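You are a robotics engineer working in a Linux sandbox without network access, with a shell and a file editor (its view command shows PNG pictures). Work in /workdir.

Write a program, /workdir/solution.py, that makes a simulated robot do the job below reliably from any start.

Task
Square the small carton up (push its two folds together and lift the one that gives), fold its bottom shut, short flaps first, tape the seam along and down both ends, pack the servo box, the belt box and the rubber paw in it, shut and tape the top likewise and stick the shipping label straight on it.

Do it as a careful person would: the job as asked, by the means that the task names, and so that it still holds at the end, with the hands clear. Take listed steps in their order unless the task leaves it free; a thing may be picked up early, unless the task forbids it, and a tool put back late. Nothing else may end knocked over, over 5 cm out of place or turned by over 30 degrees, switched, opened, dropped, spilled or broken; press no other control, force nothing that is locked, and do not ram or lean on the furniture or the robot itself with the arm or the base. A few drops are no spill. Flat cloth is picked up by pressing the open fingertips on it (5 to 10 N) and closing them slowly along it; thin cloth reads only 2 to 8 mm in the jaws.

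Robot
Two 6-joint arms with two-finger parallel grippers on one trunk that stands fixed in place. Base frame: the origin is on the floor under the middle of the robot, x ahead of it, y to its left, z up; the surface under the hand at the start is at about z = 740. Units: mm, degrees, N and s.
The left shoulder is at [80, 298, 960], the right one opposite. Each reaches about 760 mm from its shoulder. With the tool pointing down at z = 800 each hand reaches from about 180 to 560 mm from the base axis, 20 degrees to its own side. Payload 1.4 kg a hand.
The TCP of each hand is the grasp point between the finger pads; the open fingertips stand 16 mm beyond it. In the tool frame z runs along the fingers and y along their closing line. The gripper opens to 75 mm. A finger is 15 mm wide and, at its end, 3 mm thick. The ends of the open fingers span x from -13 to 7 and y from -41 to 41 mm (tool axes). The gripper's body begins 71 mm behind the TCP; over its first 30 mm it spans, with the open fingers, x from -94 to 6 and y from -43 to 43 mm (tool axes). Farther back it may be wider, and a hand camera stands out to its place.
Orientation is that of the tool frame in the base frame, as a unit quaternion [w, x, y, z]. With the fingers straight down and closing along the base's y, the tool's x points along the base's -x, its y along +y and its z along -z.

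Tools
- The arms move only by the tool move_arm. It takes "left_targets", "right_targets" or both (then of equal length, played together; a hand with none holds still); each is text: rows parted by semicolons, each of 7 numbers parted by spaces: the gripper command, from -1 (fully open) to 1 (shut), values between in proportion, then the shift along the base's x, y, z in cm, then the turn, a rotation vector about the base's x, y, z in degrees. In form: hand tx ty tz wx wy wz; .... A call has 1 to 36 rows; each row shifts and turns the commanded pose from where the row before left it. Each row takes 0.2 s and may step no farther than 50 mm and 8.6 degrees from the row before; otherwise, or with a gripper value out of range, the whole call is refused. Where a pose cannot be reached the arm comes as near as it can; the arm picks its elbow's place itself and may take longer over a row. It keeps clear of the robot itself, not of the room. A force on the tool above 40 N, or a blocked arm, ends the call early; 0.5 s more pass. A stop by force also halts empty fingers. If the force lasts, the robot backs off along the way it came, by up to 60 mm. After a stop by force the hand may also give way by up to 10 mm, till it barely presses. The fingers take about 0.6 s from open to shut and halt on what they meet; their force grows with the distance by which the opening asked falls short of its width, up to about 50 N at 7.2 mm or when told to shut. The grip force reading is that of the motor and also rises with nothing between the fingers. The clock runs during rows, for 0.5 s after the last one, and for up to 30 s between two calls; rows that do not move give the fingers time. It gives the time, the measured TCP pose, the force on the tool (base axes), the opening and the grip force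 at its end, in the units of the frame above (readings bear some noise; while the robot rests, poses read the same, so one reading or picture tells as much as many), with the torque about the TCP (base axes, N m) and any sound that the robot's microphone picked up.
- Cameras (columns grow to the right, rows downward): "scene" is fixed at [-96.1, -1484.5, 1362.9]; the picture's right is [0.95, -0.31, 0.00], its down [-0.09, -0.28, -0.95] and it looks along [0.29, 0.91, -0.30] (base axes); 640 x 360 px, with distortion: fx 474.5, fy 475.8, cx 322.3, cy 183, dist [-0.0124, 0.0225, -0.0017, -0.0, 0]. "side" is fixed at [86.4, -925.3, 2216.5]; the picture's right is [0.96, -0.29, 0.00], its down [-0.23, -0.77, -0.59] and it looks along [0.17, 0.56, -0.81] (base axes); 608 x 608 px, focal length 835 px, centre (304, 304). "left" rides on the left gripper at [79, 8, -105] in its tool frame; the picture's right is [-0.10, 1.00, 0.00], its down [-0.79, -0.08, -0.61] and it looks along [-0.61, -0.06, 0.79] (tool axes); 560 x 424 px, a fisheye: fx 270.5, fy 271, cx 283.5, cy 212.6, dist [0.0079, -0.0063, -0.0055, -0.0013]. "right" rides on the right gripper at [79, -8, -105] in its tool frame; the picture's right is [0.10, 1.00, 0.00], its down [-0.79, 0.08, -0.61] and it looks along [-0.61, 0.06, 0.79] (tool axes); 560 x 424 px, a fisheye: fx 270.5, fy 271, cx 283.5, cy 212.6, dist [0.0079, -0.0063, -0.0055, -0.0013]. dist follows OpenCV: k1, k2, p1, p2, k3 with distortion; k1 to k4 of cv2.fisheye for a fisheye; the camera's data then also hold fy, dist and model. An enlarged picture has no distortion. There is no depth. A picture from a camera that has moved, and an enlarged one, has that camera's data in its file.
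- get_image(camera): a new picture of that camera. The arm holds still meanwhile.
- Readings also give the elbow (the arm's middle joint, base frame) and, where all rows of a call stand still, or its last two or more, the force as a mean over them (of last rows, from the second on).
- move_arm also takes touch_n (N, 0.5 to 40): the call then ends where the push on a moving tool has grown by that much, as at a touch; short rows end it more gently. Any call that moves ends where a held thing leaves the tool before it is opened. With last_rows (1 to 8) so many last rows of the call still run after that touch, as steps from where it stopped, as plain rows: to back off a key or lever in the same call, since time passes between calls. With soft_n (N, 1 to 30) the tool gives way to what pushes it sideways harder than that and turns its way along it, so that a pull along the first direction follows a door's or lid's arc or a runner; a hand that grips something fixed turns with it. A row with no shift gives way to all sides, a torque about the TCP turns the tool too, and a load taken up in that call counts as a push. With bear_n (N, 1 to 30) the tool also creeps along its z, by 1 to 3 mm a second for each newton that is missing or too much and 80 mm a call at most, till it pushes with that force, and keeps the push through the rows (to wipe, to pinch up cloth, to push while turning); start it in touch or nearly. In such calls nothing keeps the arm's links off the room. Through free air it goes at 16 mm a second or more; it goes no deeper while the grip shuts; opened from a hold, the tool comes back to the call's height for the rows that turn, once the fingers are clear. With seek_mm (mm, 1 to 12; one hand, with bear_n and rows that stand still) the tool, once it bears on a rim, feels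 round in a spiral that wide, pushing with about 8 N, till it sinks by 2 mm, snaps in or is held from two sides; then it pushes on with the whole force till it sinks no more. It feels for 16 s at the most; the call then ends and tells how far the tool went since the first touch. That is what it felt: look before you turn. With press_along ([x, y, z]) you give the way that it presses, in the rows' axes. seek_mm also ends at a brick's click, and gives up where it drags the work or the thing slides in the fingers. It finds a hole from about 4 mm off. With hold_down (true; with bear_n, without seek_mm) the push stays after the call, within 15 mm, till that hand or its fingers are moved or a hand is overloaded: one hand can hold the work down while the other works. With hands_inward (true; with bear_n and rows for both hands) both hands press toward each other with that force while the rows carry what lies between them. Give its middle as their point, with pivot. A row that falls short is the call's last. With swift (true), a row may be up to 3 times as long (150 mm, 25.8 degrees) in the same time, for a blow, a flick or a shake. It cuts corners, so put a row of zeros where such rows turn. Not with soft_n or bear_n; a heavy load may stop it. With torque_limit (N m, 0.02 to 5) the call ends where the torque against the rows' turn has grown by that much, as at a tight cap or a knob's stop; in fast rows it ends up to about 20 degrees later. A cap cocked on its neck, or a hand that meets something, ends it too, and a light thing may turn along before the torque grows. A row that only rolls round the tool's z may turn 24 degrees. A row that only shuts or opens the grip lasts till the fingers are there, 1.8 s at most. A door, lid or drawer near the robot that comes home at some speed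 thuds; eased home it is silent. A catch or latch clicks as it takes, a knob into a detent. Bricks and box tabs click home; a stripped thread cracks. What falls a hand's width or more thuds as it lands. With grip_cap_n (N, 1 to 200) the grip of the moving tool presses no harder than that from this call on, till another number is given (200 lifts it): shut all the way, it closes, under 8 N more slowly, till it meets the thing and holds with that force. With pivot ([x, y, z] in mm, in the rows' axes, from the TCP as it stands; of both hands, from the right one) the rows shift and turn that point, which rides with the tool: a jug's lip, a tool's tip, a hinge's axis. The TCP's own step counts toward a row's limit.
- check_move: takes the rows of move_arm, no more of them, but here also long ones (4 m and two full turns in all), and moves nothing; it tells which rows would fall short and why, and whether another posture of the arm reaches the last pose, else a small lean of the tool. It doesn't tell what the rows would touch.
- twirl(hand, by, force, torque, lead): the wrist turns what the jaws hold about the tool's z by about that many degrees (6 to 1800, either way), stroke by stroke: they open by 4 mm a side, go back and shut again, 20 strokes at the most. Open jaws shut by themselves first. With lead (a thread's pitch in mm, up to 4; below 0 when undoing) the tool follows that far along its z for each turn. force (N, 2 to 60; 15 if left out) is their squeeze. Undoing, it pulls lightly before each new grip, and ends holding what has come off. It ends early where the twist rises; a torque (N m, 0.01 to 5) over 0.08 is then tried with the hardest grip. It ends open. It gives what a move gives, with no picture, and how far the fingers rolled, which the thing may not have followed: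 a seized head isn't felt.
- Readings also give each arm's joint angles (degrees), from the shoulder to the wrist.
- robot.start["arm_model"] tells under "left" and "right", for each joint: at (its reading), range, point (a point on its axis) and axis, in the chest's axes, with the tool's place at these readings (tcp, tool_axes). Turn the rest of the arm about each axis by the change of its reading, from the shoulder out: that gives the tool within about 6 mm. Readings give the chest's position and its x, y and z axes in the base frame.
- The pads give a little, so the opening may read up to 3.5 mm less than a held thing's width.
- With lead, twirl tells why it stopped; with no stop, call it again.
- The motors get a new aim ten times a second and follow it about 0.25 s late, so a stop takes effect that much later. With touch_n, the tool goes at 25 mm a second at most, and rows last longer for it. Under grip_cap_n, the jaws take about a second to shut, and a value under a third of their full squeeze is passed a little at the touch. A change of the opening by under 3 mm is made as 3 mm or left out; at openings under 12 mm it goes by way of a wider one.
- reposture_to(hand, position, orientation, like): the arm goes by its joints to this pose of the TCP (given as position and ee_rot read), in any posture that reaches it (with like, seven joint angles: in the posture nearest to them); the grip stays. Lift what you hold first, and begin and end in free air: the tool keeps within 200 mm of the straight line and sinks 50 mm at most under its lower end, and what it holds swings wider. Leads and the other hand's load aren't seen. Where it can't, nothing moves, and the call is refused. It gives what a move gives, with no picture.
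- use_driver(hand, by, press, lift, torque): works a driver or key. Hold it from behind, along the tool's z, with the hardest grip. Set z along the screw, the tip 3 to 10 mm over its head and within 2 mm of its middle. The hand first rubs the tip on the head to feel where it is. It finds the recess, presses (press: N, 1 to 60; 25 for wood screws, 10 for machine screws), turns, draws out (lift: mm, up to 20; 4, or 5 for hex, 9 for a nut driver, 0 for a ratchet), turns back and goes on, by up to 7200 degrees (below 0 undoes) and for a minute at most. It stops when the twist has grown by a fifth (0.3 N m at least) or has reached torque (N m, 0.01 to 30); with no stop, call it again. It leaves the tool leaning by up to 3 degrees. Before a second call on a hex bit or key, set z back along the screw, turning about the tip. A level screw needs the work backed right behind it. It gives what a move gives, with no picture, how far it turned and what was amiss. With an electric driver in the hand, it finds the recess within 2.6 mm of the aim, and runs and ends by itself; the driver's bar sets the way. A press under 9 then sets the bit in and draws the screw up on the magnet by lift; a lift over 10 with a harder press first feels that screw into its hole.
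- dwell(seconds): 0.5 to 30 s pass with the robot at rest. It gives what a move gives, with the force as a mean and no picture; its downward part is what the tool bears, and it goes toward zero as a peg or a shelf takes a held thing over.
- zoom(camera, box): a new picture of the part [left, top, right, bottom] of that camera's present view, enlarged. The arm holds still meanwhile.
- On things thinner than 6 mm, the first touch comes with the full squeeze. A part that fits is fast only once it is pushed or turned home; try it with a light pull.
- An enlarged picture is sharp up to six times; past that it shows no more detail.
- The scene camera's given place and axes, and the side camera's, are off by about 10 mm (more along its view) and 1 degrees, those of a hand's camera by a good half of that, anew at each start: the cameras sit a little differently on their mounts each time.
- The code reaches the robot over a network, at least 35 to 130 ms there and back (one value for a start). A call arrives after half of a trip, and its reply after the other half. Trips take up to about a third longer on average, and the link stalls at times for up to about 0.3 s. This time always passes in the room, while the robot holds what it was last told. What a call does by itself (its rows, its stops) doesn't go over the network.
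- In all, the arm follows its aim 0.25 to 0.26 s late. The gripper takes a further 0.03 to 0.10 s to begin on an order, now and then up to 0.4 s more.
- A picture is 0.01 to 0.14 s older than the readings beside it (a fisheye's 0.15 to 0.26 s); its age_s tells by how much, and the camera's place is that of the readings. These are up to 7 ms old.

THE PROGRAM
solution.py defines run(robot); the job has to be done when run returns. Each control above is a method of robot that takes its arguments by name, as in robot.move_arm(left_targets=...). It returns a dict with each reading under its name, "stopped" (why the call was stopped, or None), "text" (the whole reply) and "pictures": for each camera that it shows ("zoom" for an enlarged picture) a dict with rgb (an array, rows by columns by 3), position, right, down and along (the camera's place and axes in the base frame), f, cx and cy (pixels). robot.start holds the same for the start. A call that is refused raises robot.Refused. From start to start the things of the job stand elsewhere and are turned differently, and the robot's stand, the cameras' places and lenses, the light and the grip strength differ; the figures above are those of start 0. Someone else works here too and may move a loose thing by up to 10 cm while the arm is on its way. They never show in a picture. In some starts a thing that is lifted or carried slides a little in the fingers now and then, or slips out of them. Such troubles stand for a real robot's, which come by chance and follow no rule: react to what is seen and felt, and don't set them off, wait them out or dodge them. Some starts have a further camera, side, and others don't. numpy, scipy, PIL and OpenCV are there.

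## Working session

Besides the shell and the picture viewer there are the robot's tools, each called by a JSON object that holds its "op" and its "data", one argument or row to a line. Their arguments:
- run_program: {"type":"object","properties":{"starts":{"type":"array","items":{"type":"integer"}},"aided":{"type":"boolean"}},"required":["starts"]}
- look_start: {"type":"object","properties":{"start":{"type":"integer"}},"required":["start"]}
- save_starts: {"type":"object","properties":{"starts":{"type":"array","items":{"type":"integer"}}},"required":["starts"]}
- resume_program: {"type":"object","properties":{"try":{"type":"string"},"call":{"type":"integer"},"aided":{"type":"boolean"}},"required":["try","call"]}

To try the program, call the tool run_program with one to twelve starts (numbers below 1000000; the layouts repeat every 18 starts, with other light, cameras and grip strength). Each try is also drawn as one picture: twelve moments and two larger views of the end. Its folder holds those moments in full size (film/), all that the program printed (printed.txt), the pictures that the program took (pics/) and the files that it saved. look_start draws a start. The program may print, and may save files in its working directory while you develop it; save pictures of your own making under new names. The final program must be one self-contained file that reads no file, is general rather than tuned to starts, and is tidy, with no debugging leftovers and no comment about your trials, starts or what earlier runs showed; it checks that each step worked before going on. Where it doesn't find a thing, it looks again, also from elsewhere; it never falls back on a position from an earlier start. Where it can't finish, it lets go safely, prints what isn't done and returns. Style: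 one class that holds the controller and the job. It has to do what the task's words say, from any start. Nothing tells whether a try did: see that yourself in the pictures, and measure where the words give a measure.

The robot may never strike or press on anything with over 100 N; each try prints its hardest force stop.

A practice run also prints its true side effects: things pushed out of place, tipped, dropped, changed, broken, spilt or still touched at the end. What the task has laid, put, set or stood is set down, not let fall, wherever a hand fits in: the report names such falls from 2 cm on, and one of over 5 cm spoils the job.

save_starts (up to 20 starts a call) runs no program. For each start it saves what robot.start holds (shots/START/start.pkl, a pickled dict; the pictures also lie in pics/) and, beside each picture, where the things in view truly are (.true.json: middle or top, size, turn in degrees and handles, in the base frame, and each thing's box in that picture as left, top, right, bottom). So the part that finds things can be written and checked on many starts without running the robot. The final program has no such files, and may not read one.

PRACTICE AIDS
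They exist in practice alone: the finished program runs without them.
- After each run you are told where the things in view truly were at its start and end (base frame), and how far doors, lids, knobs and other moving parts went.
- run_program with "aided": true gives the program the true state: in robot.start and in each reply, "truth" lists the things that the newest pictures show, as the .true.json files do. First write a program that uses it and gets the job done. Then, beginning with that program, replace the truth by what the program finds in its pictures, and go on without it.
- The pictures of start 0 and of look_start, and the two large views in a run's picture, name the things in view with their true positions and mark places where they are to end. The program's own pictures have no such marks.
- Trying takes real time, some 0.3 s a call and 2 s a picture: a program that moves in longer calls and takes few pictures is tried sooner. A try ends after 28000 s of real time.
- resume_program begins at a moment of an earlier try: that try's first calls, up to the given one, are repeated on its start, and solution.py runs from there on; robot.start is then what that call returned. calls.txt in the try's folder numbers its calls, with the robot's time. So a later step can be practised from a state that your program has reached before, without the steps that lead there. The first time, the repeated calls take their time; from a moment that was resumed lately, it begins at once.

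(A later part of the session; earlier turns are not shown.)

```bash
cd /workdir && cat src/e_see.py
```

```text
    def climb(self, score, guess, spread, rounds, first=100):
        """Search around a guess for the numbers with the best score, narrowing in on the best of each round."""
        scatter = np.diag(np.square(spread))
        for size in [first] + [100] * (rounds - 1):
            tries = self.random.multivariate_normal(guess, scatter, size, check_valid='ignore')
            best = tries[np.argsort(-score(tries))[:12]]
            if size > 100:
                guess, scatter = best[0], scatter * (30 / size) ** (2 / 3)
                continue
            scatter = 0.55 * scatter + 0.45 * (best - guess).T @ (best - guess) / len(best)
            guess = best.mean(0)
        return guess

    def colours(self, views, test):
        return [cv2.GaussianBlur(np.where(view.clear > 0, test(view.tint - self.wood[view.hand]), 0).astype(np.float32),
                                 (0, 0), 2) for view in views]

    def fine_fit(self, views, shape, guess, spread):
        """Where, near a guess, a shape's edges lie on the views' edges, and how well from 0 to 1."""
        found, spread = guess, np.array(spread, float)
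        for blur, share in ((4, 1), (2, 0.4), (1, 0.15)):
            score = edge_score(views, blurred_edges(views, blur), shape, found)[0]
            found = self.climb(lambda tries: np.log(score(tries) + 1e-6)
                               - 0.003 * np.square((tries - guess) / (spread + 1e-6)).sum(-1), found, share * spread, 8)
        return found, score(found[None])[0]

    def table_tints(self, views):
        """Learn the table's tint in each camera, and return the table top as all views agree on it."""
        cells = stack(MAP_X[:, None], MAP_Y, TABLE)
        layers = []
        for hand in HANDS:
            seen = []
            for view in (view for view in views if view.hand == hand):
                uv = project(view, cells)
                steep = (sample(view.clear, uv) == 255) & (unit(view.p - cells)[..., 2] > 0.4)
                seen.append(np.ma.array(sample(view.tint, uv), mask=np.repeat(~steep[..., None], 3, -1)))
            tints = np.ma.median(np.ma.array(seen), 0)[:, :, 1:].compressed().reshape(-1, 2)
            warm = tints[tints.sum(1) > np.percentile(tints.sum(1), 40)]
            self.wood[hand] = np.r_[0, np.median(warm, 0)]
            for _ in range(8):
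                self.wood[hand][1:] = tints[norm(tints - self.wood[hand][1:]) < 0.05].mean(0)
            layers += [layer - self.wood[hand] for layer in seen]
        return np.ma.median(np.ma.array(layers), 0).filled(-1)

    def map_table(self, tints):
        """From the table's tints, map how far each place is from its near and right edges and from what stands on it."""
        cells = stack(MAP_X[:, None], MAP_Y, TABLE)
        bare = (norm(tints[..., 1:]) < 0.09) | (looks_card(tints) > 0) & (tints[..., 1] > -0.5)

        def inside(corner, points):
            return local(on_table(*corner), points)[..., :2].min(-1)

        def cover(corners):
            return np.array([(np.clip(inside(corner, cells[::2, ::2]), -5, 5) * (bare[::2, ::2] - 0.4)).sum()
                             for corner in corners])
        self.edge_room = inside(self.climb(cover, vec(270, -650, 0), [60, 80, 4], 10), cells).astype(np.float32)
        gun = cdist(cells.reshape(-1, 3), at(gun_frame(*self.gun), *GUN_SPHERES[:, :2].T, 0)) < GUN_SPHERES[:, 3] + 45
        things = (self.edge_room > 15) & ~bare & ~gun.any(1).reshape(bare.shape)
        things = cv2.morphologyEx(things.astype(np.uint8), cv2.MORPH_OPEN, np.ones((3, 3)))
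        self.free_room = distances(1 - things) - distances(things)

    def find_leaflet(self, points):
        """The leaflet that leans behind the work, as a box: the plane on which most of the raised features lie."""
        points = points[(points[:, 2] > TABLE + 35) & (points[:, 2] < TABLE + 280) & (np.abs(points[:, 0] - 750) < 250)]
        turns = grid(np.arange(-40, 41), np.arange(25, 48))
        normals = mix(-heading(turns[:, 0]), Z, turns[:, 1])
        depths = np.sort(normals @ points.T, axis=1)
        counts = np.array([np.searchsorted(row, row + 6) - np.arange(len(row)) for row in depths])
        best, first = np.unravel_index(counts.argmax(), counts.shape)
        R = axes(normals[best], Y)
        on_it = (points @ R)[np.abs(points @ normals[best] - depths[best, first] - 3) < 4]
        low, high = np.percentile(on_it[:, 0], (3, 97))
        return Box(R @ vec((low + high) / 2, np.median(on_it[:, 1]), np.median(on_it[:, 2]) - 50), R,
                   vec((high - low) / 2 + 70, 230, 50))

    def scan_flaps(self, views, shape, numbers, expected):
        """Try each flap at every angle. One that is covered, or that the views say little about, stays as expected."""
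        maps = blurred_edges(views, 1.5)

        def evidence(guess):
            score, count = edge_score(views, maps, shape, guess)
            return count * (score(guess[None])[0] - 0.13) - np.minimum(np.abs(guess[4:] - expected) / 6, 3).sum()
        for flap in LONG + SHORT:
            if flap in SHORT and numbers[-2:].min() > 75:
                break
            angles = np.arange(-70 if flap in LONG else -25, 111, 5)
            tries = np.tile(numbers, (1 + len(angles), 1))
            tries[1:, 4 + flap] = angles
            numbers = max(tries, key=evidence)
        return numbers

    def fit_parts(self, views, carton):
        """The carton as it fits best near a guess, and its score, which is low if any one view disagrees."""
        shape, guess = carton_shape(carton), carton_numbers(carton)
        for _ in range(3):
            found, score = self.fine_fit(views, shape, guess, leeway(carton))
            guess = found if carton.lying or carton.taped else self.scan_flaps(views, shape, found, carton.flaps)
            if np.abs(guess - found).max() < 8:
                break
        each = [edge_score([view], blurred_edges([view], 1), shape, found) for view in views]
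        return (Carton(*found[:4], found[4:], *carton[5:]),
                min([score] + [1.5 * own(found[None])[0] for own, count in each if count > 60]))

    def search_carton(self, views, brown, carton, reach):
        """The carton at the best of several likely places, about `reach` around a guess."""
        shape, guess, spread = carton_shape(carton), carton_numbers(carton), leeway(carton) * (np.arange(8) < 4)
        edges, colour = edge_score(views, blurred_edges(views, 4), shape, guess)[0], colour_score(views, brown, shape, guess)
        tries = guess + self.random.normal(size=(reach // 4, 500, 8)) * spread * np.r_[np.full(3, reach / 12), np.full(5, 1.8)]
        scores = np.concatenate([edges(batch) * np.maximum(colour(batch), 0) ** 2 for batch in tries])
        seeds = distinct(np.concatenate(tries)[np.argsort(-scores)[:200]], (20, 20, 9, 9))
        fits = [self.fine_fit(views, shape, seed, spread) for seed in seeds[:2 + reach // 12]]
        return Carton(*max(fits, key=lambda fit: fit[1])[0][:4], *carton[4:])

    def fit_carton(self, views, search=True):
        """Fit the carton to views: as expected, around that, far around, and as last seen. Returns the score."""
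        brown = self.colours(views, looks_brown)
        for view, image in zip(views, brown):
            view.edges = {0: np.array(edge_maps(view)) * cv2.dilate(np.float32(image > 0), np.ones((7, 7)))}
        found, score = self.fit_parts(views, self.carton)
        for guess, reach, enough in ((self.carton, 20, 0.33), (self.carton, 60, 0.25), (self.last_seen or self.carton, 60, 0.23)):
            if search and score < enough:
                other = self.search_carton(views, brown, guess, reach)
                if norm((carton_numbers(other) - carton_numbers(found))[:4]) > 5:
                    other, other_score = self.fit_parts(views, other)
                    found, score = (other, other_score) if other_score > (1 + reach / 500) * score else (found, score)
        if score > SURE:
            self.carton = self.last_seen = found
        return score

    def see_carton(self):
        """Look at the carton from two sides with the free hands, and from others if that leaves doubt. Returns the views."""
        box = carton_box(self.carton)
        target = at(box, 0, 0, 0.4 * box.half[2])
        for swing, distance in ((0, 380), (30, 420), (-25, 440), (10, 400)):
            if self.busy['left']:
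                views = [self.look('right', target, bearing + swing / 2, 52, distance) for bearing in (-140, -88)]
            else:
                for hand in HANDS:
                    self.face(hand, target, SIDE[hand] * (swing - 132), 55, distance)
                views = [self.picture(hand) for hand in HANDS]
            if self.fit_carton(views) > SURE:
                return views
        raise RuntimeError('the carton is not to be seen')

    def see_tape(self):
        """Look whether tape runs along the seam of the shut carton and down both of its end walls."""
        self.carton = self.carton._replace(flaps=np.full(4, 90.0), taped=True)
        views = self.see_carton()
        if not (self.carton.taped and seam_is_taped(views, self.carton)):
            self.carton = self.carton._replace(taped=False)
            self.fit_carton(views)
        self.sealed = self.carton.taped and self.see_tab('left', (180, 205)) and self.see_tab('right', (-50, -35))

    def see_tab(self, hand, bearings):
        """Tell whether the tape runs down the end wall on a hand's side."""
        frame, runs = square_frame(self.carton), SIDE[hand] * (LENGTH / 2 + CARD + vec(22, 34))
        wall = at(frame, SIDE[hand] * LENGTH / 2, 0, top_of(self.carton) - 20)
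        for bearing in bearings:
            view = self.look(hand, wall, yaw_of(frame) + bearing, 40, 260)
            if any(tape_shown(view, carton, runs).all() for carton in (self.carton, self.fit_parts([view], self.carton)[0])):
                return True
        return False

    def see_tipped(self):
        """Look at the carton that was to be tipped over. If it still stands, the tape along its top gives it away."""
        standing, views = self.last_seen, self.see_carton()
        if self.carton.lying:
            standing = self.fit_parts(views, self.search_carton(views, self.colours(views, looks_brown), standing, 60))[0]
            if seam_is_taped(views, standing):
                self.carton = self.last_seen = standing

    def spot(self, view, thing, near, within):
        """Note where a view shows a thing that lies near a point and at its height, and tell whether it does."""
        length, width, height = thing.size
        best, base = 1.2, near[2]
        for size in [thing.size] + [(length, height, width)] * (thing.corners is block_corners and height > 0):
            fits = blobs_like(view, thing, size, base, view.tint - self.wood[view.hand])
            quality = np.maximum(1 - fits[:, 3] / 3.5, 0) * (norm(fits[:, :2] - near[:2]) < within)
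            votes = ((cdist(fits[:, :2], fits[:, :2]) < 8) @ quality + quality) * (1 if size == thing.size else 0.7)
            if votes.max() > best:
                best, (x, y, yaw, _) = votes.max(), fits[votes.argmax()]
                self.sights[thing.name] = Sight(vec(x, y, base), spin(Z, yaw), size)
        return best > 1.2

    def see_thing(self, thing, base, places):
        """Look for a thing where it should be, and then at the given places."""
        known = [self.sights[thing.name].p] if thing.name in self.sights else []
        for number, place in enumerate(2 * known + [vec(x, y, base) for x, y in places]):
            if self.spot(self.look('left', place, 150 + 70 * (number % 2), 80, 350), thing, place, 200):
                return
        raise RuntimeError(f'the {thing.name} is not to be seen')

    def see_label(self):
        self.see_thing(LABEL, FEEDER, [(560, 240), (600, 320), (540, 160)])

    def label_on_feeder(self, near):
        """The label's frame as the left camera sees it from close by, or None if it does not lie there."""
        view = self.picture('left')
        (x, y, _, height), score = self.fine_fit([view], standing(LABEL_SHEET),
                                                 np.r_[near.p[:2], yaw_of(near), near.p[2] - TABLE], [7, 7, 1, 7])
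        frame = Pose(vec(x, y, TABLE + height), near.R)
        on_it, beside = (np.median(sample(view.tint, project(view, at(frame, *grid((0, 15, 30, 45), across, 0).T)))[:, 0])
                         for across in ((-25, 0, 25), (46, 52)))
        return frame if score > 0.35 and on_it > beside + 0.4 else None

    def redness(self, views, roll):
        """A function that tells for rows of x, y and yaw how well the gun's red parts lie on red, from -1 to 1."""
        red_parts = blocks(*GUN_RED[:1] if roll else GUN_RED)
        return colour_score(views, self.colours(views, looks_red), resting(red_parts, roll), ZERO)

    def gun_guesses(self, views, roll):
        """Places at which the gun, rolled so far, would have its handle on something red."""
        handle = at(gun_frame(0, 0, 0, roll), *HANDLE)
        points = np.vstack([on_level(view, np.argwhere(red > 0.5)[:, ::-1], handle[2])
                            for view, red in zip(views, self.colours(views, looks_red))])
        yaws = self.random.uniform(-180, 180, 4000)
        points = self.random.choice([HOIST[:3], *points[norm(points[:, :2] - (450, -350)) < 450]], len(yaws))
        tries = np.c_[(points - spin(Z, yaws) @ handle)[:, :2], yaws]
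        tries = tries[np.argsort(-self.redness(views, roll)(tries))[:150]]
        return [np.r_[guess, roll] for guess in distinct(tries, (15, 15, 10))[:8]]

    def gun_evidence(self, views, guess):
        """How much speaks for the gun near a guess, and its place."""
        shape = resting(GUN, guess[3])
        found, score = self.fine_fit(views, shape, guess[:3], [10, 10, 4])
        count = edge_score(views, blurred_edges(views, 1), shape, found)[1]
        return count * (score - 0.12) * (self.redness(views, guess[3])(found[None])[0] > 0), np.r_[found, guess[3]]

    def fit_gun(self, views, guesses):
        """Fit the gun to views from the best of some guesses, and tell whether it is there."""
        evidence, found = max((self.gun_evidence(views, guess) for guess in guesses), key=lambda fit: fit[0])
        if evidence > 5:
            self.gun = found
        return evidence > 5

    def search_gun(self, views):
        return self.fit_gun(views, sum((self.gun_guesses(views, roll) for roll in (0, -90, 90, 180)), [self.gun]))

    def see_gun(self):
        """Look for the gun where it should be, and else all over the table. If it has moved, look twice."""
        for y in (None, -480, -250, -20):
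            if y is None or self.search_gun([self.look('right', vec(470, y, TABLE), 180, 70, 420)]):
                views = []
                for bearing in (180, 110, -110):
                    expected = self.gun
                    views.append(self.look('right', at(gun_frame(*self.gun), 0, 0, 30), bearing, 72, 370))
                    if not self.search_gun(views):
                        break
                    if gun_gap(self.gun, expected) < 30:
                        return
        raise RuntimeError('the tape gun is not to be seen')

    def gun_in_hand(self, held):
        """Where the gun really sits in the jaws, from the hand's own camera."""
        view, tool, hub = self.picture('right', show_load=True), self.pose('right'), at(held, *HUB + 26 * Z)

        def slipped(guess):
            R = spin(Y, guess[..., 2])
            return Pose(hub + stack(guess[..., 0], 0, guess[..., 1]) + R @ (held.p - hub), R @ held.R)

        def shape(guess):
            pose = slipped(guess)
            return placed(GUN, tool.p + pose.p @ tool.R.T, tool.R @ pose.R)
        found, score = max((self.fine_fit([view], shape, seed, [7, 7, 1.5]) for seed in grid((-10, 5), (0, 15, 30), 0)),
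                           key=lambda fit: fit[1])
        if score < 0.3 or norm(found[:2]) > 20:
            raise RuntimeError('the tape gun has slid in the jaws')
        return slipped(found)
```

```bash
cd /workdir && wc src/*.py && head -c 29000 src/f_job.py
```

```text
    86    801   4658 src/a_head.py
   299   1555  11778 src/b_math.py
   334   2195  16070 src/c_shapes.py
   319   2299  19484 src/d_arm.py
   268   1909  16129 src/e_see.py
   831   5271  46653 src/f_job.py
  2137  14030 114772 total

    # ------------------------------------------------------------------------------------- the survey and the plan

    def survey(self):
        """Calibrate the arms, map the table, find the carton and the gun, and choose where to work."""
        self.opening = {hand: SHUT for hand in HANDS}
        self.travel(left=HOME, right=HOME)
        views = []
        for hand in HANDS:
            for q in SURVEY_JOINTS:
                self.travel(**{hand: q})
                views.append(self.picture(hand))
            self.travel(**{hand: HOME})
        self.take_stock(views, self.calibrate(views))
        self.see_gun()
        self.see_carton()

    def take_stock(self, views, points):
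        tints = self.table_tints(views)
        self.leaflet = self.find_leaflet(points)
        self.gun = self.gun_guesses(views, 0)[0]
        self.map_table(tints)
        card = looks_card(tints).astype(np.float32) * (self.free_room > 0) * (self.edge_room > 0)
        sheet = grid(np.linspace(-175, 175, 15), np.linspace(-114, 114, 11), 0)
        x, y, yaw = self.climb(lambda places: on_map(card, spread_over(places, sheet)).mean(-1),
                               vec(450, -120, -90), [70, 110, 60], 15, first=3000)
        views = sorted(views, key=lambda view: unit(view.p - vec(x, y, TABLE)) @ view.R[:, 2])[:6]
        fits = [self.fine_fit(views, carton_shape(FLAT), np.r_[x, y, yaw + half_turn, FLAT.wall, FLAT.flaps],
                              [8, 8, 3] + [0] * 5) for half_turn in (0, 180)]
        x, y, yaw = max(fits, key=lambda fit: fit[1])[0][:3]
        self.carton = FLAT._replace(x=x, y=y, yaw=wrap(yaw + 80) - 80)
        self.floor = TABLE + 90
        places = grid(np.arange(405, 475, 5), np.arange(-120, -30, 5))
        shortfall = np.maximum(175 - on_map(self.free_room, places), 0) + np.maximum(135 - on_map(self.edge_room, places), 0)
        self.bench = places[np.argmin(4 * shortfall + norm(places - (425, -70)))]
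        places = grid(np.arange(370, 475, 5), np.arange(-120, -30, 5))
        shortfall = np.maximum(158 - on_map(self.free_room, places), 0) + np.maximum(90 - on_map(self.edge_room, places), 0)
        self.dock = places[np.argmin(4 * shortfall + norm(places - (385, -50)))]

    def sheet_room(self, places):
        """How much room the flat carton has at rows of x, y and yaw, before it meets a thing or tips off the table."""
        return np.minimum(on_map(self.free_room, spread_over(places, SHEET_RIM)).min(-1), on_map(self.edge_room, places) - 105)

    def sheet_cost(self, places):
        """How badly rows of x, y and yaw suit the flat carton for being squared up."""
        ledge, fold, tube = np.moveaxis(spread_over(places, vec([-70, -122, 0], [-185, -60, 0], [-75, 0, 0])), -2, 0)
        return norm(tube[..., :2] - self.bench - (0, 30)) + 3 * np.abs(places[..., 2] + 78) \
            + 6 * np.maximum(22 - self.sheet_room(places), 0) + 6 * np.maximum(20 - on_map(self.edge_room, ledge), 0) \
            + 2 * np.maximum(70 - on_map(self.free_room, fold), 0) + 2 * np.maximum(295 - ledge[..., 0], 0)

    def sheet_way(self):
        """Rows of x, y and yaw along which the flat carton can slide to where it is squared up."""
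        places = grid(self.bench[0] + np.arange(-20, 70, 5), self.bench[1] + np.arange(-110, 20, 5), np.arange(-90, -69, 2))
        start, goal = vec(*self.carton[:3]), places[self.sheet_cost(places).argmin()]
        shares = grid(np.linspace(0, 1, 5), np.arange(-80, 81, 10), np.arange(-80, 81, 10))
        vias = start + shares[:, :1] * (goal - start) + stack(shares[:, 1], shares[:, 2], 0)
        gone = np.linspace(0, 1, 13)[1:, None]
        ways = np.concatenate([start + gone * (vias - start)[:, None], vias[:, None] + gone * (goal - vias)[:, None]], 1)
        length = norm((vias - start) * (1, 1, 3)) + norm((goal - vias) * (1, 1, 3))
        return ways[np.argmin(length + 3 * np.maximum(18 - self.sheet_room(ways), 0).sum(-1) + norm(shares[:, 1:]) / 10)]

    def parking_place(self):
        """Where the gun can lie clear of the work, turned so that the hand can take it with the grip for taping."""
        places = grid(np.arange(320, 480, 10), np.arange(-600, -400, 10), np.arange(10, 70, 5))
        spheres = spread_over(places, GUN_SPHERES[:, :3] * (1, 1, 0))
        swept = spread_over(self.sheet_way()[::-4], SHEET_RIM).reshape(-1, 3)
        from_sheet = (cdist(spheres.reshape(-1, 3), swept).min(-1).reshape(len(places), -1) - GUN_SPHERES[:, 3]).min(-1)
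        from_things = (on_map(self.free_room, spheres) - GUN_SPHERES[:, 3]).min(-1)
        margins = [(from_sheet - 50) / 30, (from_things - 15) / 20, (on_map(self.edge_room, spheres[:, 3]) - 45) / 20]
        for held in (TAPE_GRIP, CARRY_GRIPS[0][0]):
            for grip in np.moveaxis(spread_over(places, local(held, ZERO) + vec(ZERO, 110 * Z)), 1, 0):
                margins.append((inverse('right', Pose(grip, spin(Z, places[:, 2]) @ held.R.T))[1] - 4) / 6)
        return np.r_[places[np.argmax(np.min(margins, 0) + 0.02 * np.minimum(margins, 3).sum(0))], 0]

    # ----------------------------------------------------------------------------------------------- going on safely

    def withdraw(self, *hands, back=35, up=45):
        """Draw hands back along their fingers, and then up."""
        poses = {hand: self.pose(hand) for hand in hands}
        self.lag.update({hand: np.zeros(6) for hand in hands})
        self.drive(15, gain=0, **{hand: [Aim(at(pose, 0, 0, 16 - back) + height * Z, pose.R) for height in (8, up)]
                                  for hand, pose in poses.items()})

    def release(self, hand):
        self.carries(hand, ())
        self.busy[hand], self.opening[hand] = False, min(self.width(hand) + 16, OPEN)
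        self.play({hand: [self.read_pose(hand)]}, rest=1, grip_cap_n=200)
        if self.room(hand, self.joints(hand))[[0, -1]].min() < 0:
            self.withdraw(hand, up=70)

    def let_go(self):
        """After trouble: free the hands. What one of them carries is laid down, or else kept in it."""
        for hand in sorted(HANDS, key=lambda hand: hand in self.held):
            for _ in range(3):
                try:
                    self.held[hand][1]() if hand in self.held else self.release(hand)
                    break
                except (RuntimeError, self.robot.Refused) as trouble:
                    print(f'while letting go: {trouble}')

    def attempt(self, action):
        """Tell whether an action goes through. If it does not, free the hands."""
        try:
            action()
        except (RuntimeError, self.robot.Refused) as trouble:
            print(f'Trouble: {trouble}.')
            self.let_go()
            return False
        return True

    def insist(self, done, act, look=None, tries=3):
        """Act and look again until the work is done."""
        for _ in range(tries):
            if done():
                return
            self.attempt(act)
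            if self.held:
                raise RuntimeError('a hand cannot lay down what it holds')
            (look or self.see_carton)()
        if not done():
            raise RuntimeError(f'{tries} tries did not do it')

    # ------------------------------------------------------------------------------------------------ the tape gun

    def gun_aim(self, held, pose, point=GUN_CENTRE, force=ZERO, borne=1.0, gives=ZERO):
        """The aim that holds the gun turned as the pose, with its `point` at the pose's place, and bears its weight."""
        weight = borne * GUN_WEIGHT * Z
        return Aim(pose.p, pose.R @ held.R.T, at(held, *point), force + weight,
                   np.cross(pose.R @ (GUN_CENTRE - point), weight) / 1000, gives)

    def gun_at(self, held, place, height, borne=1.0):
        frame, grip = gun_frame(*place), local(held, ZERO)
        return self.gun_aim(held, Pose(at(frame, *grip) + height * Z, frame.R), grip, borne=borne)

    def take_gun(self, held, way_back):
        """Grip the gun's handle, after a last look from close by."""
        expected = self.gun
        self.opening['right'] = 62
        self.travel(right=self.gun_at(held, self.gun, 110, 0))
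        if not self.fit_gun([self.picture('right')], [self.gun]) or gun_gap(self.gun, expected) > 24:
            raise RuntimeError('the tape gun is no longer where it was')
        self.settle(turn_gain=0.7, right=self.gun_at(held, self.gun, 42, 0))
        self.lower('right', [self.gun_at(held, self.gun, height, 0) for height in (24, 12)])
        self.settle(step=10, right=self.gun_at(held, self.gun, 0, 0))
        if abs(self.grip('right', SHUT) - 22) > 5:
            raise RuntimeError('the tape gun is not in the jaws')
        self.carries('right', np.c_[at(held, *GUN_SPHERES[:, :3].T), GUN_SPHERES[:, 3]],
                     lambda: self.bring_gun_back(held, way_back))

    def lay_gun(self, held, place):
        """Lower the gun, which is held over its place, till the table bears it, and let go of it."""
        self.drive(7, gain=0, right=[self.gun_at(held, place, 4), self.gun_at(held, place, 0, 0)])
        self.carries('right', ())
        self.gun = place
        self.grip('right', 66)
        self.withdraw('right', back=55, up=60)

    def bring_gun_back(self, held, via):
        """Come down with the gun over a place, and carry it low from there to where it lay."""
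        self.travel(right=self.gun_at(held, via, 120))
        self.settle(3, turn_gain=0.7, right=self.gun_at(held, via, 70))
        self.drive(gain=0.7, right=[self.gun_at(held, place, 25) for place in (via, self.gun)])
        self.lay_gun(held, self.gun)

    def push_gun(self, start, direction, press):
        """Move the gun by a level stroke of the fingertips, which meanwhile press down so hard."""
        outward = unit((start - SHOULDER['right']) * (X + Y))
        R = axes(mix(-Z, outward, 30), -outward)
        self.opening['right'] = 30
        self.travel(right=Aim(start + 80 * Z, R))
        self.settle(3, right=Aim(start + 20 * Z, R))
        self.drive(7, gain=0, right=[Aim(start + gone * direction, R, force=press * (0.7 * np.sign(gone) * direction - Z))
                                     for gone in (0, 10, 50, 95)])
        self.withdraw('right', back=0, up=80)
        self.gun = self.gun + np.r_[60 * direction, 0]

    def turn_gun_over(self):
        """Lift the gun by the end of its handle, so that it swings down in the jaws, and lay it down the other way."""
        def aim(x, z, lean, tilt):
            R = frame.R @ spin(X, tilt) @ axes(mix(-Z, X, lean), X)
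            return Aim(at(frame, x, -HANDLE[1], z), R, ZERO, z / 280 * GUN_WEIGHT * Z)
        self.take_gun(SWING_GRIP, self.gun)
        frame = on_table(*self.gun[:3])
        self.carries('right', ())
        self.grip('right', SHUT, grip_cap_n=22)
        self.drive(10, gain=0, right=[aim(*stage) for stage in (
            (-105, 30, 10, 0), (-90, 160, 20, 11), (-60, 280, 25, 22), (-30, 285, -12, 22), (0, 280, -52, 22),
            (20, 205, -45, 13), (60, 155, -35, 6), (90, 95, -22, 0), (105, 32, -10, 0))])
        self.gun = self.gun + (0, 0, 180, -180)
        self.grip('right', 66, grip_cap_n=200)
        self.withdraw('right', back=55, up=60)

    def shift_gun(self, place):
        """Carry the gun, just clear of the table, toward a place as far as the best grip allows.

        If it has fallen upright or on its wrong side it is first laid right, and if it is out of reach it is drawn nearer.
        """
        frame, roll = gun_frame(*self.gun), self.gun[3]
        if abs(roll) == 90:
            return self.push_gun(at(frame, *HUB + 70 * Z) + 22 * Z, -frame.R[:, 2], 0)
        if gun_gap(self.gun, TURNOVER) < 30:
            return self.turn_gun_over()
        goal = TURNOVER if roll else place

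        def course():
            return np.linspace(self.gun, np.r_[goal[:2], self.gun[2] + wrap(goal[2] - self.gun[2]), roll], 9)

        def reach(held):
            margins = [[margin_of('right', self.gun_at(held, row, height)) for height in (0, 70)] for row in course()]
            return np.cumprod(np.min(margins, 1) > 3).sum()

        def clears_leaflet(held):
            aim = self.gun_at(held, self.gun, 70)
            return box_gap(self.leaflet, *self.spheres('right', inverse('right', Pose(aim.p - aim.R @ aim.tip, aim.R))[0])) > 0
        held = max(CARRY_GRIPS[roll], key=lambda held: (reach(held) > 1 and clears_leaflet(held), reach(held)))
        if reach(held) < 2:
            return self.push_gun(at(frame, *HUB) + 24 * Z, unit((HOIST[:3] - frame.p) * (X + Y)), 10)
        self.take_gun(held, self.gun)
        rows, carton = course()[:max(reach(held), 1)], carton_box(self.carton)
        self.gun_home = self.gun if self.gun_home is None else self.gun_home
        height = 18
        if any(box_gap(carton, at(gun_frame(*row), *GUN_SPHERES[:, :3].T), GUN_SPHERES[:, 3]) < 0 for row in rows[1:]):
            height += 2 * carton.half[2]
            self.travel(left=HOME)
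        self.drive(8, gain=0, right=[self.gun_at(held, self.gun, 4), *[self.gun_at(held, row, height) for row in rows]])
        self.lay_gun(held, rows[-1])

    def move_gun(self, place, within):
        self.insist(lambda: gun_gap(self.gun, place) < within, lambda: self.shift_gun(place), self.see_gun, tries=10)

    def park_gun(self):
        self.park = self.parking_place() if self.park is None else self.park
        self.move_gun(self.park, 20)

    def return_gun(self):
        self.move_gun(self.park if self.gun_home is None else self.gun_home, 28)

    # -------------------------------------------------------------------------------------------- the flat carton

    def drag_sheet(self):
        """Slide the flat carton, or turn it by up to 60 degrees, under the fingertips of both hands."""
        start, way_there = vec(*self.carton[:3]), self.sheet_way()
        places = np.vstack([start, way_there[np.abs(way_there[:, 2] - start[2]) < 60][::-2][::-1]])
        half_way = (start[2] + places[-1, 2]) / 2

        def aim(hand, place, height):
            frame = on_table(place[0], place[1], place[2] - half_way)
            return Aim(at(frame, 0, -SIDE[hand] * 100, height), frame.R @ axes(mix(-Z, X, 25), -X))

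        def dragging(hand):
            aims = [aim(hand, place, 8) for place in places]
            pulls = unit(np.diff([step.p for step in aims], axis=0))
            return [step._replace(force=4.2 * pull - 5 * Z, gives=Z) for step, pull in zip(aims, [ZERO, *pulls])]
        self.opening = {hand: OPEN for hand in HANDS}
        self.travel(**{hand: aim(hand, start, 100) for hand in HANDS})
        # Soft arms that are to press down come toward the trunk until they touch, so they start farther out.
        self.settle(3, turn_gain=0.7, **{hand: aim(hand, start + 9 * X, 26) for hand in HANDS})
        self.drive(7, 3, gain=0.7, **{hand: dragging(hand) for hand in HANDS})
        self.settle(5, 7, **{hand: dragging(hand)[-1] for hand in HANDS})
        self.withdraw(*HANDS, back=0, up=90)
        self.carton = self.carton._replace(x=places[-1, 0], y=places[-1, 1], yaw=places[-1, 2])

    def sheet_misfit(self):
        """How much worse the carton lies than it could, as long as it is flat."""
        return (self.sheet_cost(vec(*self.carton[:3])) - self.sheet_cost(self.sheet_way()[-1])) * (self.carton.wall < 10)

    def lay_out(self):
        allowances = iter((35, 35, 45, 60, 80, 110, 150))
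        self.insist(lambda: self.sheet_misfit() < next(allowances), self.drag_sheet, tries=6)

    def open_sheet(self, ledge_height):
        """Hold the lower sheet by the strip that the upper one leaves free, push the other fold in and lift it over."""
        carton = self.carton
        front = on_table(*at(carton_frame(carton), -WIDTH / 2 * cosd(carton.wall), 0, 0)[:2], carton.yaw)
        holding, lifting = front.R @ axes(vec(0.24, 0.53, -1), -X), front.R @ axes(mix(-Z, -X, 30), -Y)
        low_finger, low = TIP - 39 * np.sign(lifting[2, 1]) * Y, min(ledge_height - 6, 1)

        def lift(x, z, force=ZERO):
            return Aim(at(front, x, -25, z), lifting, low_finger, front.R @ force)

        def swing(first, last, push):
            angles = np.linspace(first, last, 2 + abs(last - first) // 5)
            self.drive(gain=0, right=[lift(108 + radius * cosd(angle), radius * sind(angle) - 3 * cosd(angle),
                                           vec(-push * max(0, 1 - angle / 60), 0, cosd(angle)))
                                      for angle, radius in zip(angles, np.interp(angles, (10, 60), (150, 138)))])

        def expect(wall):
            x, y, _ = at(front, WIDTH / 2 * cosd(wall), 0, 0)
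            self.carton = carton._replace(x=x, y=y, wall=wall)
        self.opening = {'left': SHUT, 'right': OPEN}
        self.travel(left=Aim(at(front, 5, -150, 100), holding), right=lift(280, 100))
        self.settle(1.5, left=Aim(at(front, 5, -140, ledge_height + 3), holding), right=lift(276, 6))
        for y in np.linspace(-136, -113, 7):
            self.drive(gain=0.8, left=Aim(at(front, 5, y, ledge_height), holding, gives=front.R[:, 1]))
        self.drive(4, gain=0, left=Aim(at(front, 5, -113, 3), holding, force=way(front, 0, 1, -8)))
        self.drive(4, gain=0, right=[lift(274, low), lift(258, low, -3 * X)])
        swing(2, 35, 3)
        expect(35)
        if carton.wall > 45 or self.fit_carton([self.picture('left')], search=False) > SURE and self.carton.wall > 24:
            swing(35, 155, 2)
            self.wait(3)
            swing(155, 80, 0)
            expect(88)
        else:
            swing(35, 2, 0)
            expect(FLAT.wall)
        self.drive(15, gain=0, left=[Aim(at(front, 5, y, z), holding) for y, z in ((-116, 16), (-140, 45), (-150, 110))],
                   right=[lift(x, z) for x, z in (((175, 142), (215, 142), (250, 140)) if self.carton.wall > 45 else
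                                                  ((250, 20), (250, 60), (250, 110)))])

    def square_up(self):
        """Open the flat carton out. If it is still a little askew after a second push, its flaps will square it."""
        def once():
            nonlocal least
            if self.sheet_misfit() > 150:
                self.lay_out()
            height, least = (9, 76) if self.carton.wall > 45 else (next(heights), 84)
            self.open_sheet(height)
        heights, least = iter((8, 9.5, 6, 8, 4, 11)), 84
        self.insist(lambda: self.carton.wall > least, once, tries=6)

    # ----------------------------------------------------------------------------------------- handling the carton

    def clasp(self, course, swing, outcome):
        """Squeeze the carton's end walls between one pad of each hand, and take that line through rows of x, y, z and yaw."""
        def aims(x, y, z, yaw, gap=0, squeeze=0):
            frame, result = Pose(vec(x, y, z), spin(Z, yaw)), {}
            for hand in HANDS:
                inward = way(frame, -SIDE[hand], 0, 0)
                R = frame.R @ spin(X, 10 if hand == 'left' else swing) @ axes(mix(-Z, -SIDE[hand] * X, 32), -Y)
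                result[hand] = Aim(frame.p - (LENGTH / 2 + CARD + gap) * inward, R,
                                   TIP - OPEN / 2 * np.sign(R[:, 1] @ inward) * Y, squeeze * (inward + 0.14 * Z),
                                   gives=inward * bool(squeeze))
            return result
        box = carton_box(self.carton)
        above = vec(0, 0, max(55, box.p[2] + box.half[2] + 15 - course[0][2]), 0)
        self.opening = {hand: OPEN for hand in HANDS}
        self.travel(**aims(*course[0] + above, 20))
        self.drive(gain=0.7, **aims(*course[0], 15))
        self.drive(**aims(*course[0], 6))
        self.drive(5, **aims(*course[0], 0, 5))
        self.carton = outcome
        for row in course[1:]:
            self.drive(**aims(*row, 0, 5))
        self.lag = {hand: lag / 3 for hand, lag in self.lag.items()}
        self.drive(gain=0.7, **aims(*course[-1], 16))
        self.drive(20, gain=0, **aims(*course[-1] + above, 25))

    def shift_carton(self, start, goal):
        """Clasp the carton along the line at x, y, z and yaw, and carry it just clear of the table to x, y and yaw."""
        change = np.insert(goal, 2, start[2]) - start
        self.clasp([start + share * change + (0, 0, lift, 0)
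                    for share, lift in ((0, 0), (0, 9), (0.35, 9), (0.7, 9), (1, 9), (1, 0))],
                   30, Carton(*goal, *self.carton[3:]))

    def swing_tube(self):
        """Turn the lying tube on the bench, so that the right hand has room to reach into it."""
        carton = self.carton
        line = at(carton_frame(carton), (WIDTH / 2 - 17) * cosd(carton.wall), 0, WIDTH * sind(carton.wall) - 10)
        self.shift_carton(np.r_[line, carton.yaw], np.r_[self.bench + (-5, 5), -48])

    def carry(self, lean, course):
        """Pinch the short flap at +x and take the carton through rows of x, y, yaw, roll and lift, to stand at the last."""
        carton, shear = self.carton, spin(Z, self.carton.wall - 90)
        reach = 74 if carton.lying else 62
        point = (LENGTH + CARD) / 2 * X + shear @ vec(-reach * sind(carton.flaps[1]), -22, HINGES[1] + reach)

        def aim(x, y, yaw, roll, lift, back=0, lean=lean):
            height = middle_height(carton) * cosd(roll) + (WIDTH / 2 + CARD) * sind(roll)
            body = Pose(vec(x, y, TABLE + height + lift), spin(Z, yaw) @ spin(X, roll))
            return Aim(at(body, *point), body.R @ shear @ axes(mix(-Z, -Y, lean), -Y), back * Z)
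        start = (*carton[:3], 90 * carton.lying)
        self.opening['right'] = 40
        self.travel(right=aim(*start, 70 * carton.lying, 55))
        self.settle(turn_gain=0.7, right=aim(*start, 0, 45))
        self.settle(3, 12, right=aim(*start, 0))
        pinched = 1.2 < self.grip('right', SHUT) < 6
        if pinched:
            start = course[-1][:4]
            self.carton = Carton(*start[:3], *carton[3:5], False, carton.shut)
            self.drive(gain=0, right=[aim(*row) for row in course])
            self.drive(5, gain=0, right=aim(*start, 1))
        self.grip('right', 30)
        self.drive(15, gain=0, right=aim(*start, 1, 55, min(lean, 5) if pinched else lean))

    def stand_up(self):
        """Roll the lying carton up, so that the end to be worked on is on top."""
        def roll():
            start, goal = vec(*self.carton[:3]), np.r_[self.bench - (8, 12), PACK_YAW if self.carton.shut else -150]
            self.carry(32, [(*start + share * (goal - start), angle, lift)
                            for share, angle, lift in ((0.06, 75, 10), (0.45, 45, 22), (0.75, 20, 22), (1, 0, 16))])
        self.insist(lambda: not self.carton.lying, lambda: self.swing_tube() if self.carton.yaw < -60 else roll(), tries=5)

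    def turn_to(self, place, yaw, within):
        """Bring the standing carton to a place and a heading: by a short flap while that stands up, else clasped."""
        def turn():
            start, goal = vec(*self.carton[:3]), np.r_[place, yaw - (self.carton.wall - 90) / 2]
            if self.carton.flaps[1] < 20:
                self.carry(-15, [(*start + share * (goal - start), 0, 10) for share in (0, 0.25, 0.5, 0.75, 1)])
            else:
                self.shift_carton(np.insert(start, 2, TABLE + top_of(self.carton) - 22), goal)

        def is_there():
            return norm(place - self.carton[:2]) < 3.5 * within and abs(yaw - yaw_of(square_frame(self.carton))) < within
        self.insist(is_there, turn)

    def tip_over(self):
        """Tip the carton on to a long wall, sliding it back on its edge to make room."""
        self.turn_to(self.bench, WORK_YAW - 6, 6)
        frame, height = square_frame(self.carton), top_of(self.carton)
        slides = grid(np.arange(-20, 51, 10), np.arange(-200, -129, 10), 0)
        far_end = grid(np.linspace(-115, 115, 7), (130 + height, 155 + height), 0)
        room = on_map(self.free_room, at(frame, *np.moveaxis(slides[:, None] + far_end, -1, 0))).min(-1)
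        off_table = np.maximum(15 - on_map(self.edge_room, at(frame, *(slides + (-60, 77, 0)).T)), 0)
        too_near = np.maximum(240 - at(frame, *(slides + (-113, 8, 0)).T)[:, 0], 0)
        slide = slides[np.argmin(np.maximum(20 - room, 0) + off_table + 3 * too_near + norm(slides + 150 * Y) / 8)]
        x, y, _ = at(frame, *slide + (77 + middle_height(self.carton)) * Y)
        self.clasp([np.r_[at(frame, *vec(0, 77, up) + share * slide + spin(X, -angle) @ vec(0, -134, height - 17)), yaw_of(frame)]
                    for angle, share, up in ((0, 0, 0), (10, 0, 0), (15, 0.5, 0), (21, 1, 0), (30, 1, -3), (42, 1, -3),
                                             (55, 1, -3), (70, 1, -3), (82, 1, 0), (90, 1, 0))],
                   42, Carton(x, y, yaw_of(frame), 180 - self.carton.wall, np.zeros(4), True, True))

    # ----------------------------------------------------------------------------------------------------- folding

    def flap_aims(self, flaps, angles, radii=56, pushes=0, sinks=2, ups=0):
        """Aims for the shut fingertips of both hands on opposite flaps; they push inward, or outward if pushes < 0."""
        aims, frame = {}, square_frame(self.carton)
        for hand, (flap, angle, radius, push, sink, up) in zip(HANDS, np.broadcast(flaps, angles, radii, pushes, sinks, ups)):
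            hinge = crease(self.carton, flap)
            inward = hinge.R[:, 0]
            if flaps == SHORT:
                side, lean = frame.R[:, 1], np.interp(angle, (0, 100), (15, 6))
                out, aside = np.interp(angle, (0, 80, 120, 150, 175), (11, 16, 11, 2, -7)), 1.3 * lean - 42
            else:
                side, lean, aside = frame.R[:, 0], 35 if hand == 'left' else -10, 0
                out = np.interp(angle, (-10, 0, 80), (0, 0, 12) if hand == 'left' else (8, 20, 30))
            normal = mix(inward, -Z, angle)
            point = hinge.p + radius * mix(Z, inward, angle) - sink * normal + aside * side + (1 + up) * Z
            R = jaw_axes(np.tan(np.radians(out)) * inward + np.tan(np.radians(lean)) * side - Z, inward, -side)
            aims[hand] = Aim(point, R, force=push * normal)
        return aims

    def bend(self, flaps, angles, radii, pushes, sinks=2):
        """Push two flaps to angles, and harder while a hand falls short."""
        aims = self.flap_aims(flaps, angles, radii, pushes, sinks)
        for _ in range(3):
            if max(miss @ unit(aims[hand].force) for hand, miss in self.drive(**aims).items()) < 5:
                return

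    def leave_flaps(self, flaps, angles, radii, rest):
        """Let flaps spring back through the angles, take the hands away, and expect the flaps to rest at `rest`."""
        for angle in angles:
            self.lag = {hand: lag / 2 for hand, lag in self.lag.items()}
            self.drive(gain=0, **self.flap_aims(flaps, angle, radii, sinks=12))
        self.drive(15, gain=0, **self.flap_aims(flaps, angles[-1], radii, sinks=25, ups=100 - np.array(radii)))
        folds = self.carton.flaps.copy()
        folds[list(flaps)] = rest
        self.carton = self.carton._replace(flaps=folds)

    def spread(self):
        """Bend the long flaps outward, so that the short ones pass between them."""
        self.opening = {hand: SHUT for hand in HANDS}
        self.travel(**self.flap_aims(LONG, 26, 46, sinks=-5, ups=55))
        for angle, push in ((26, 0), (5, 0), (-10, -5), (-20, -6.5), (-28, -6.5)):
            self.bend(LONG, angle, 46, push, -5)
        self.drive(gain=0, **self.flap_aims(LONG, 8, 46, sinks=-5))
        self.drive(15, gain=0, **self.flap_aims(LONG, 8, 46, sinks=-5, ups=60))
        self.carton = self.carton._replace(flaps=np.r_[self.carton.flaps[:2], -5, -5])

    def fold(self, flaps, which):
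        """Fold one of two opposite flaps down.

        The carton is too light to stay put meanwhile, so the other hand backs it up: low on the other flap
        while that is still stiff, else on the wall below it.
        """
        def pair(folding, backing):
            return np.roll([folding, backing], which)
        now, other = self.carton.flaps[np.roll(flaps, which)]
        brace, low = (12, 32) if other < 15 else (0, -12)
        radii, start, push = pair(62, low), pair(now - 22, 0), CREASE_MOMENTS[flaps[which]] / 62
        self.opening = {hand: SHUT for hand in HANDS}
        self.travel(**self.flap_aims(flaps, start, radii, sinks=pair(2, 26), ups=pair(50, 100 - low)))
        self.drive(gain=0.7, **self.flap_aims(flaps, start, radii, sinks=pair(2, 20)))
        self.bend(flaps, pair(now, 0), radii, 1)
        for angle in np.linspace(now, 87, 2 + int(80 - now) // 14)[1:]:
            self.bend(flaps, pair(angle, brace * min(1, 1.6 * cosd(angle))), radii, pair(push, push * cosd(angle)))
        self.wait(3)
        self.leave_flaps(flaps, [pair(angle, 0) for angle in (65, 42)], radii, pair(48, other))

    def overfold(self):
        """Fold both short flaps far into the carton, so that they spring back
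```

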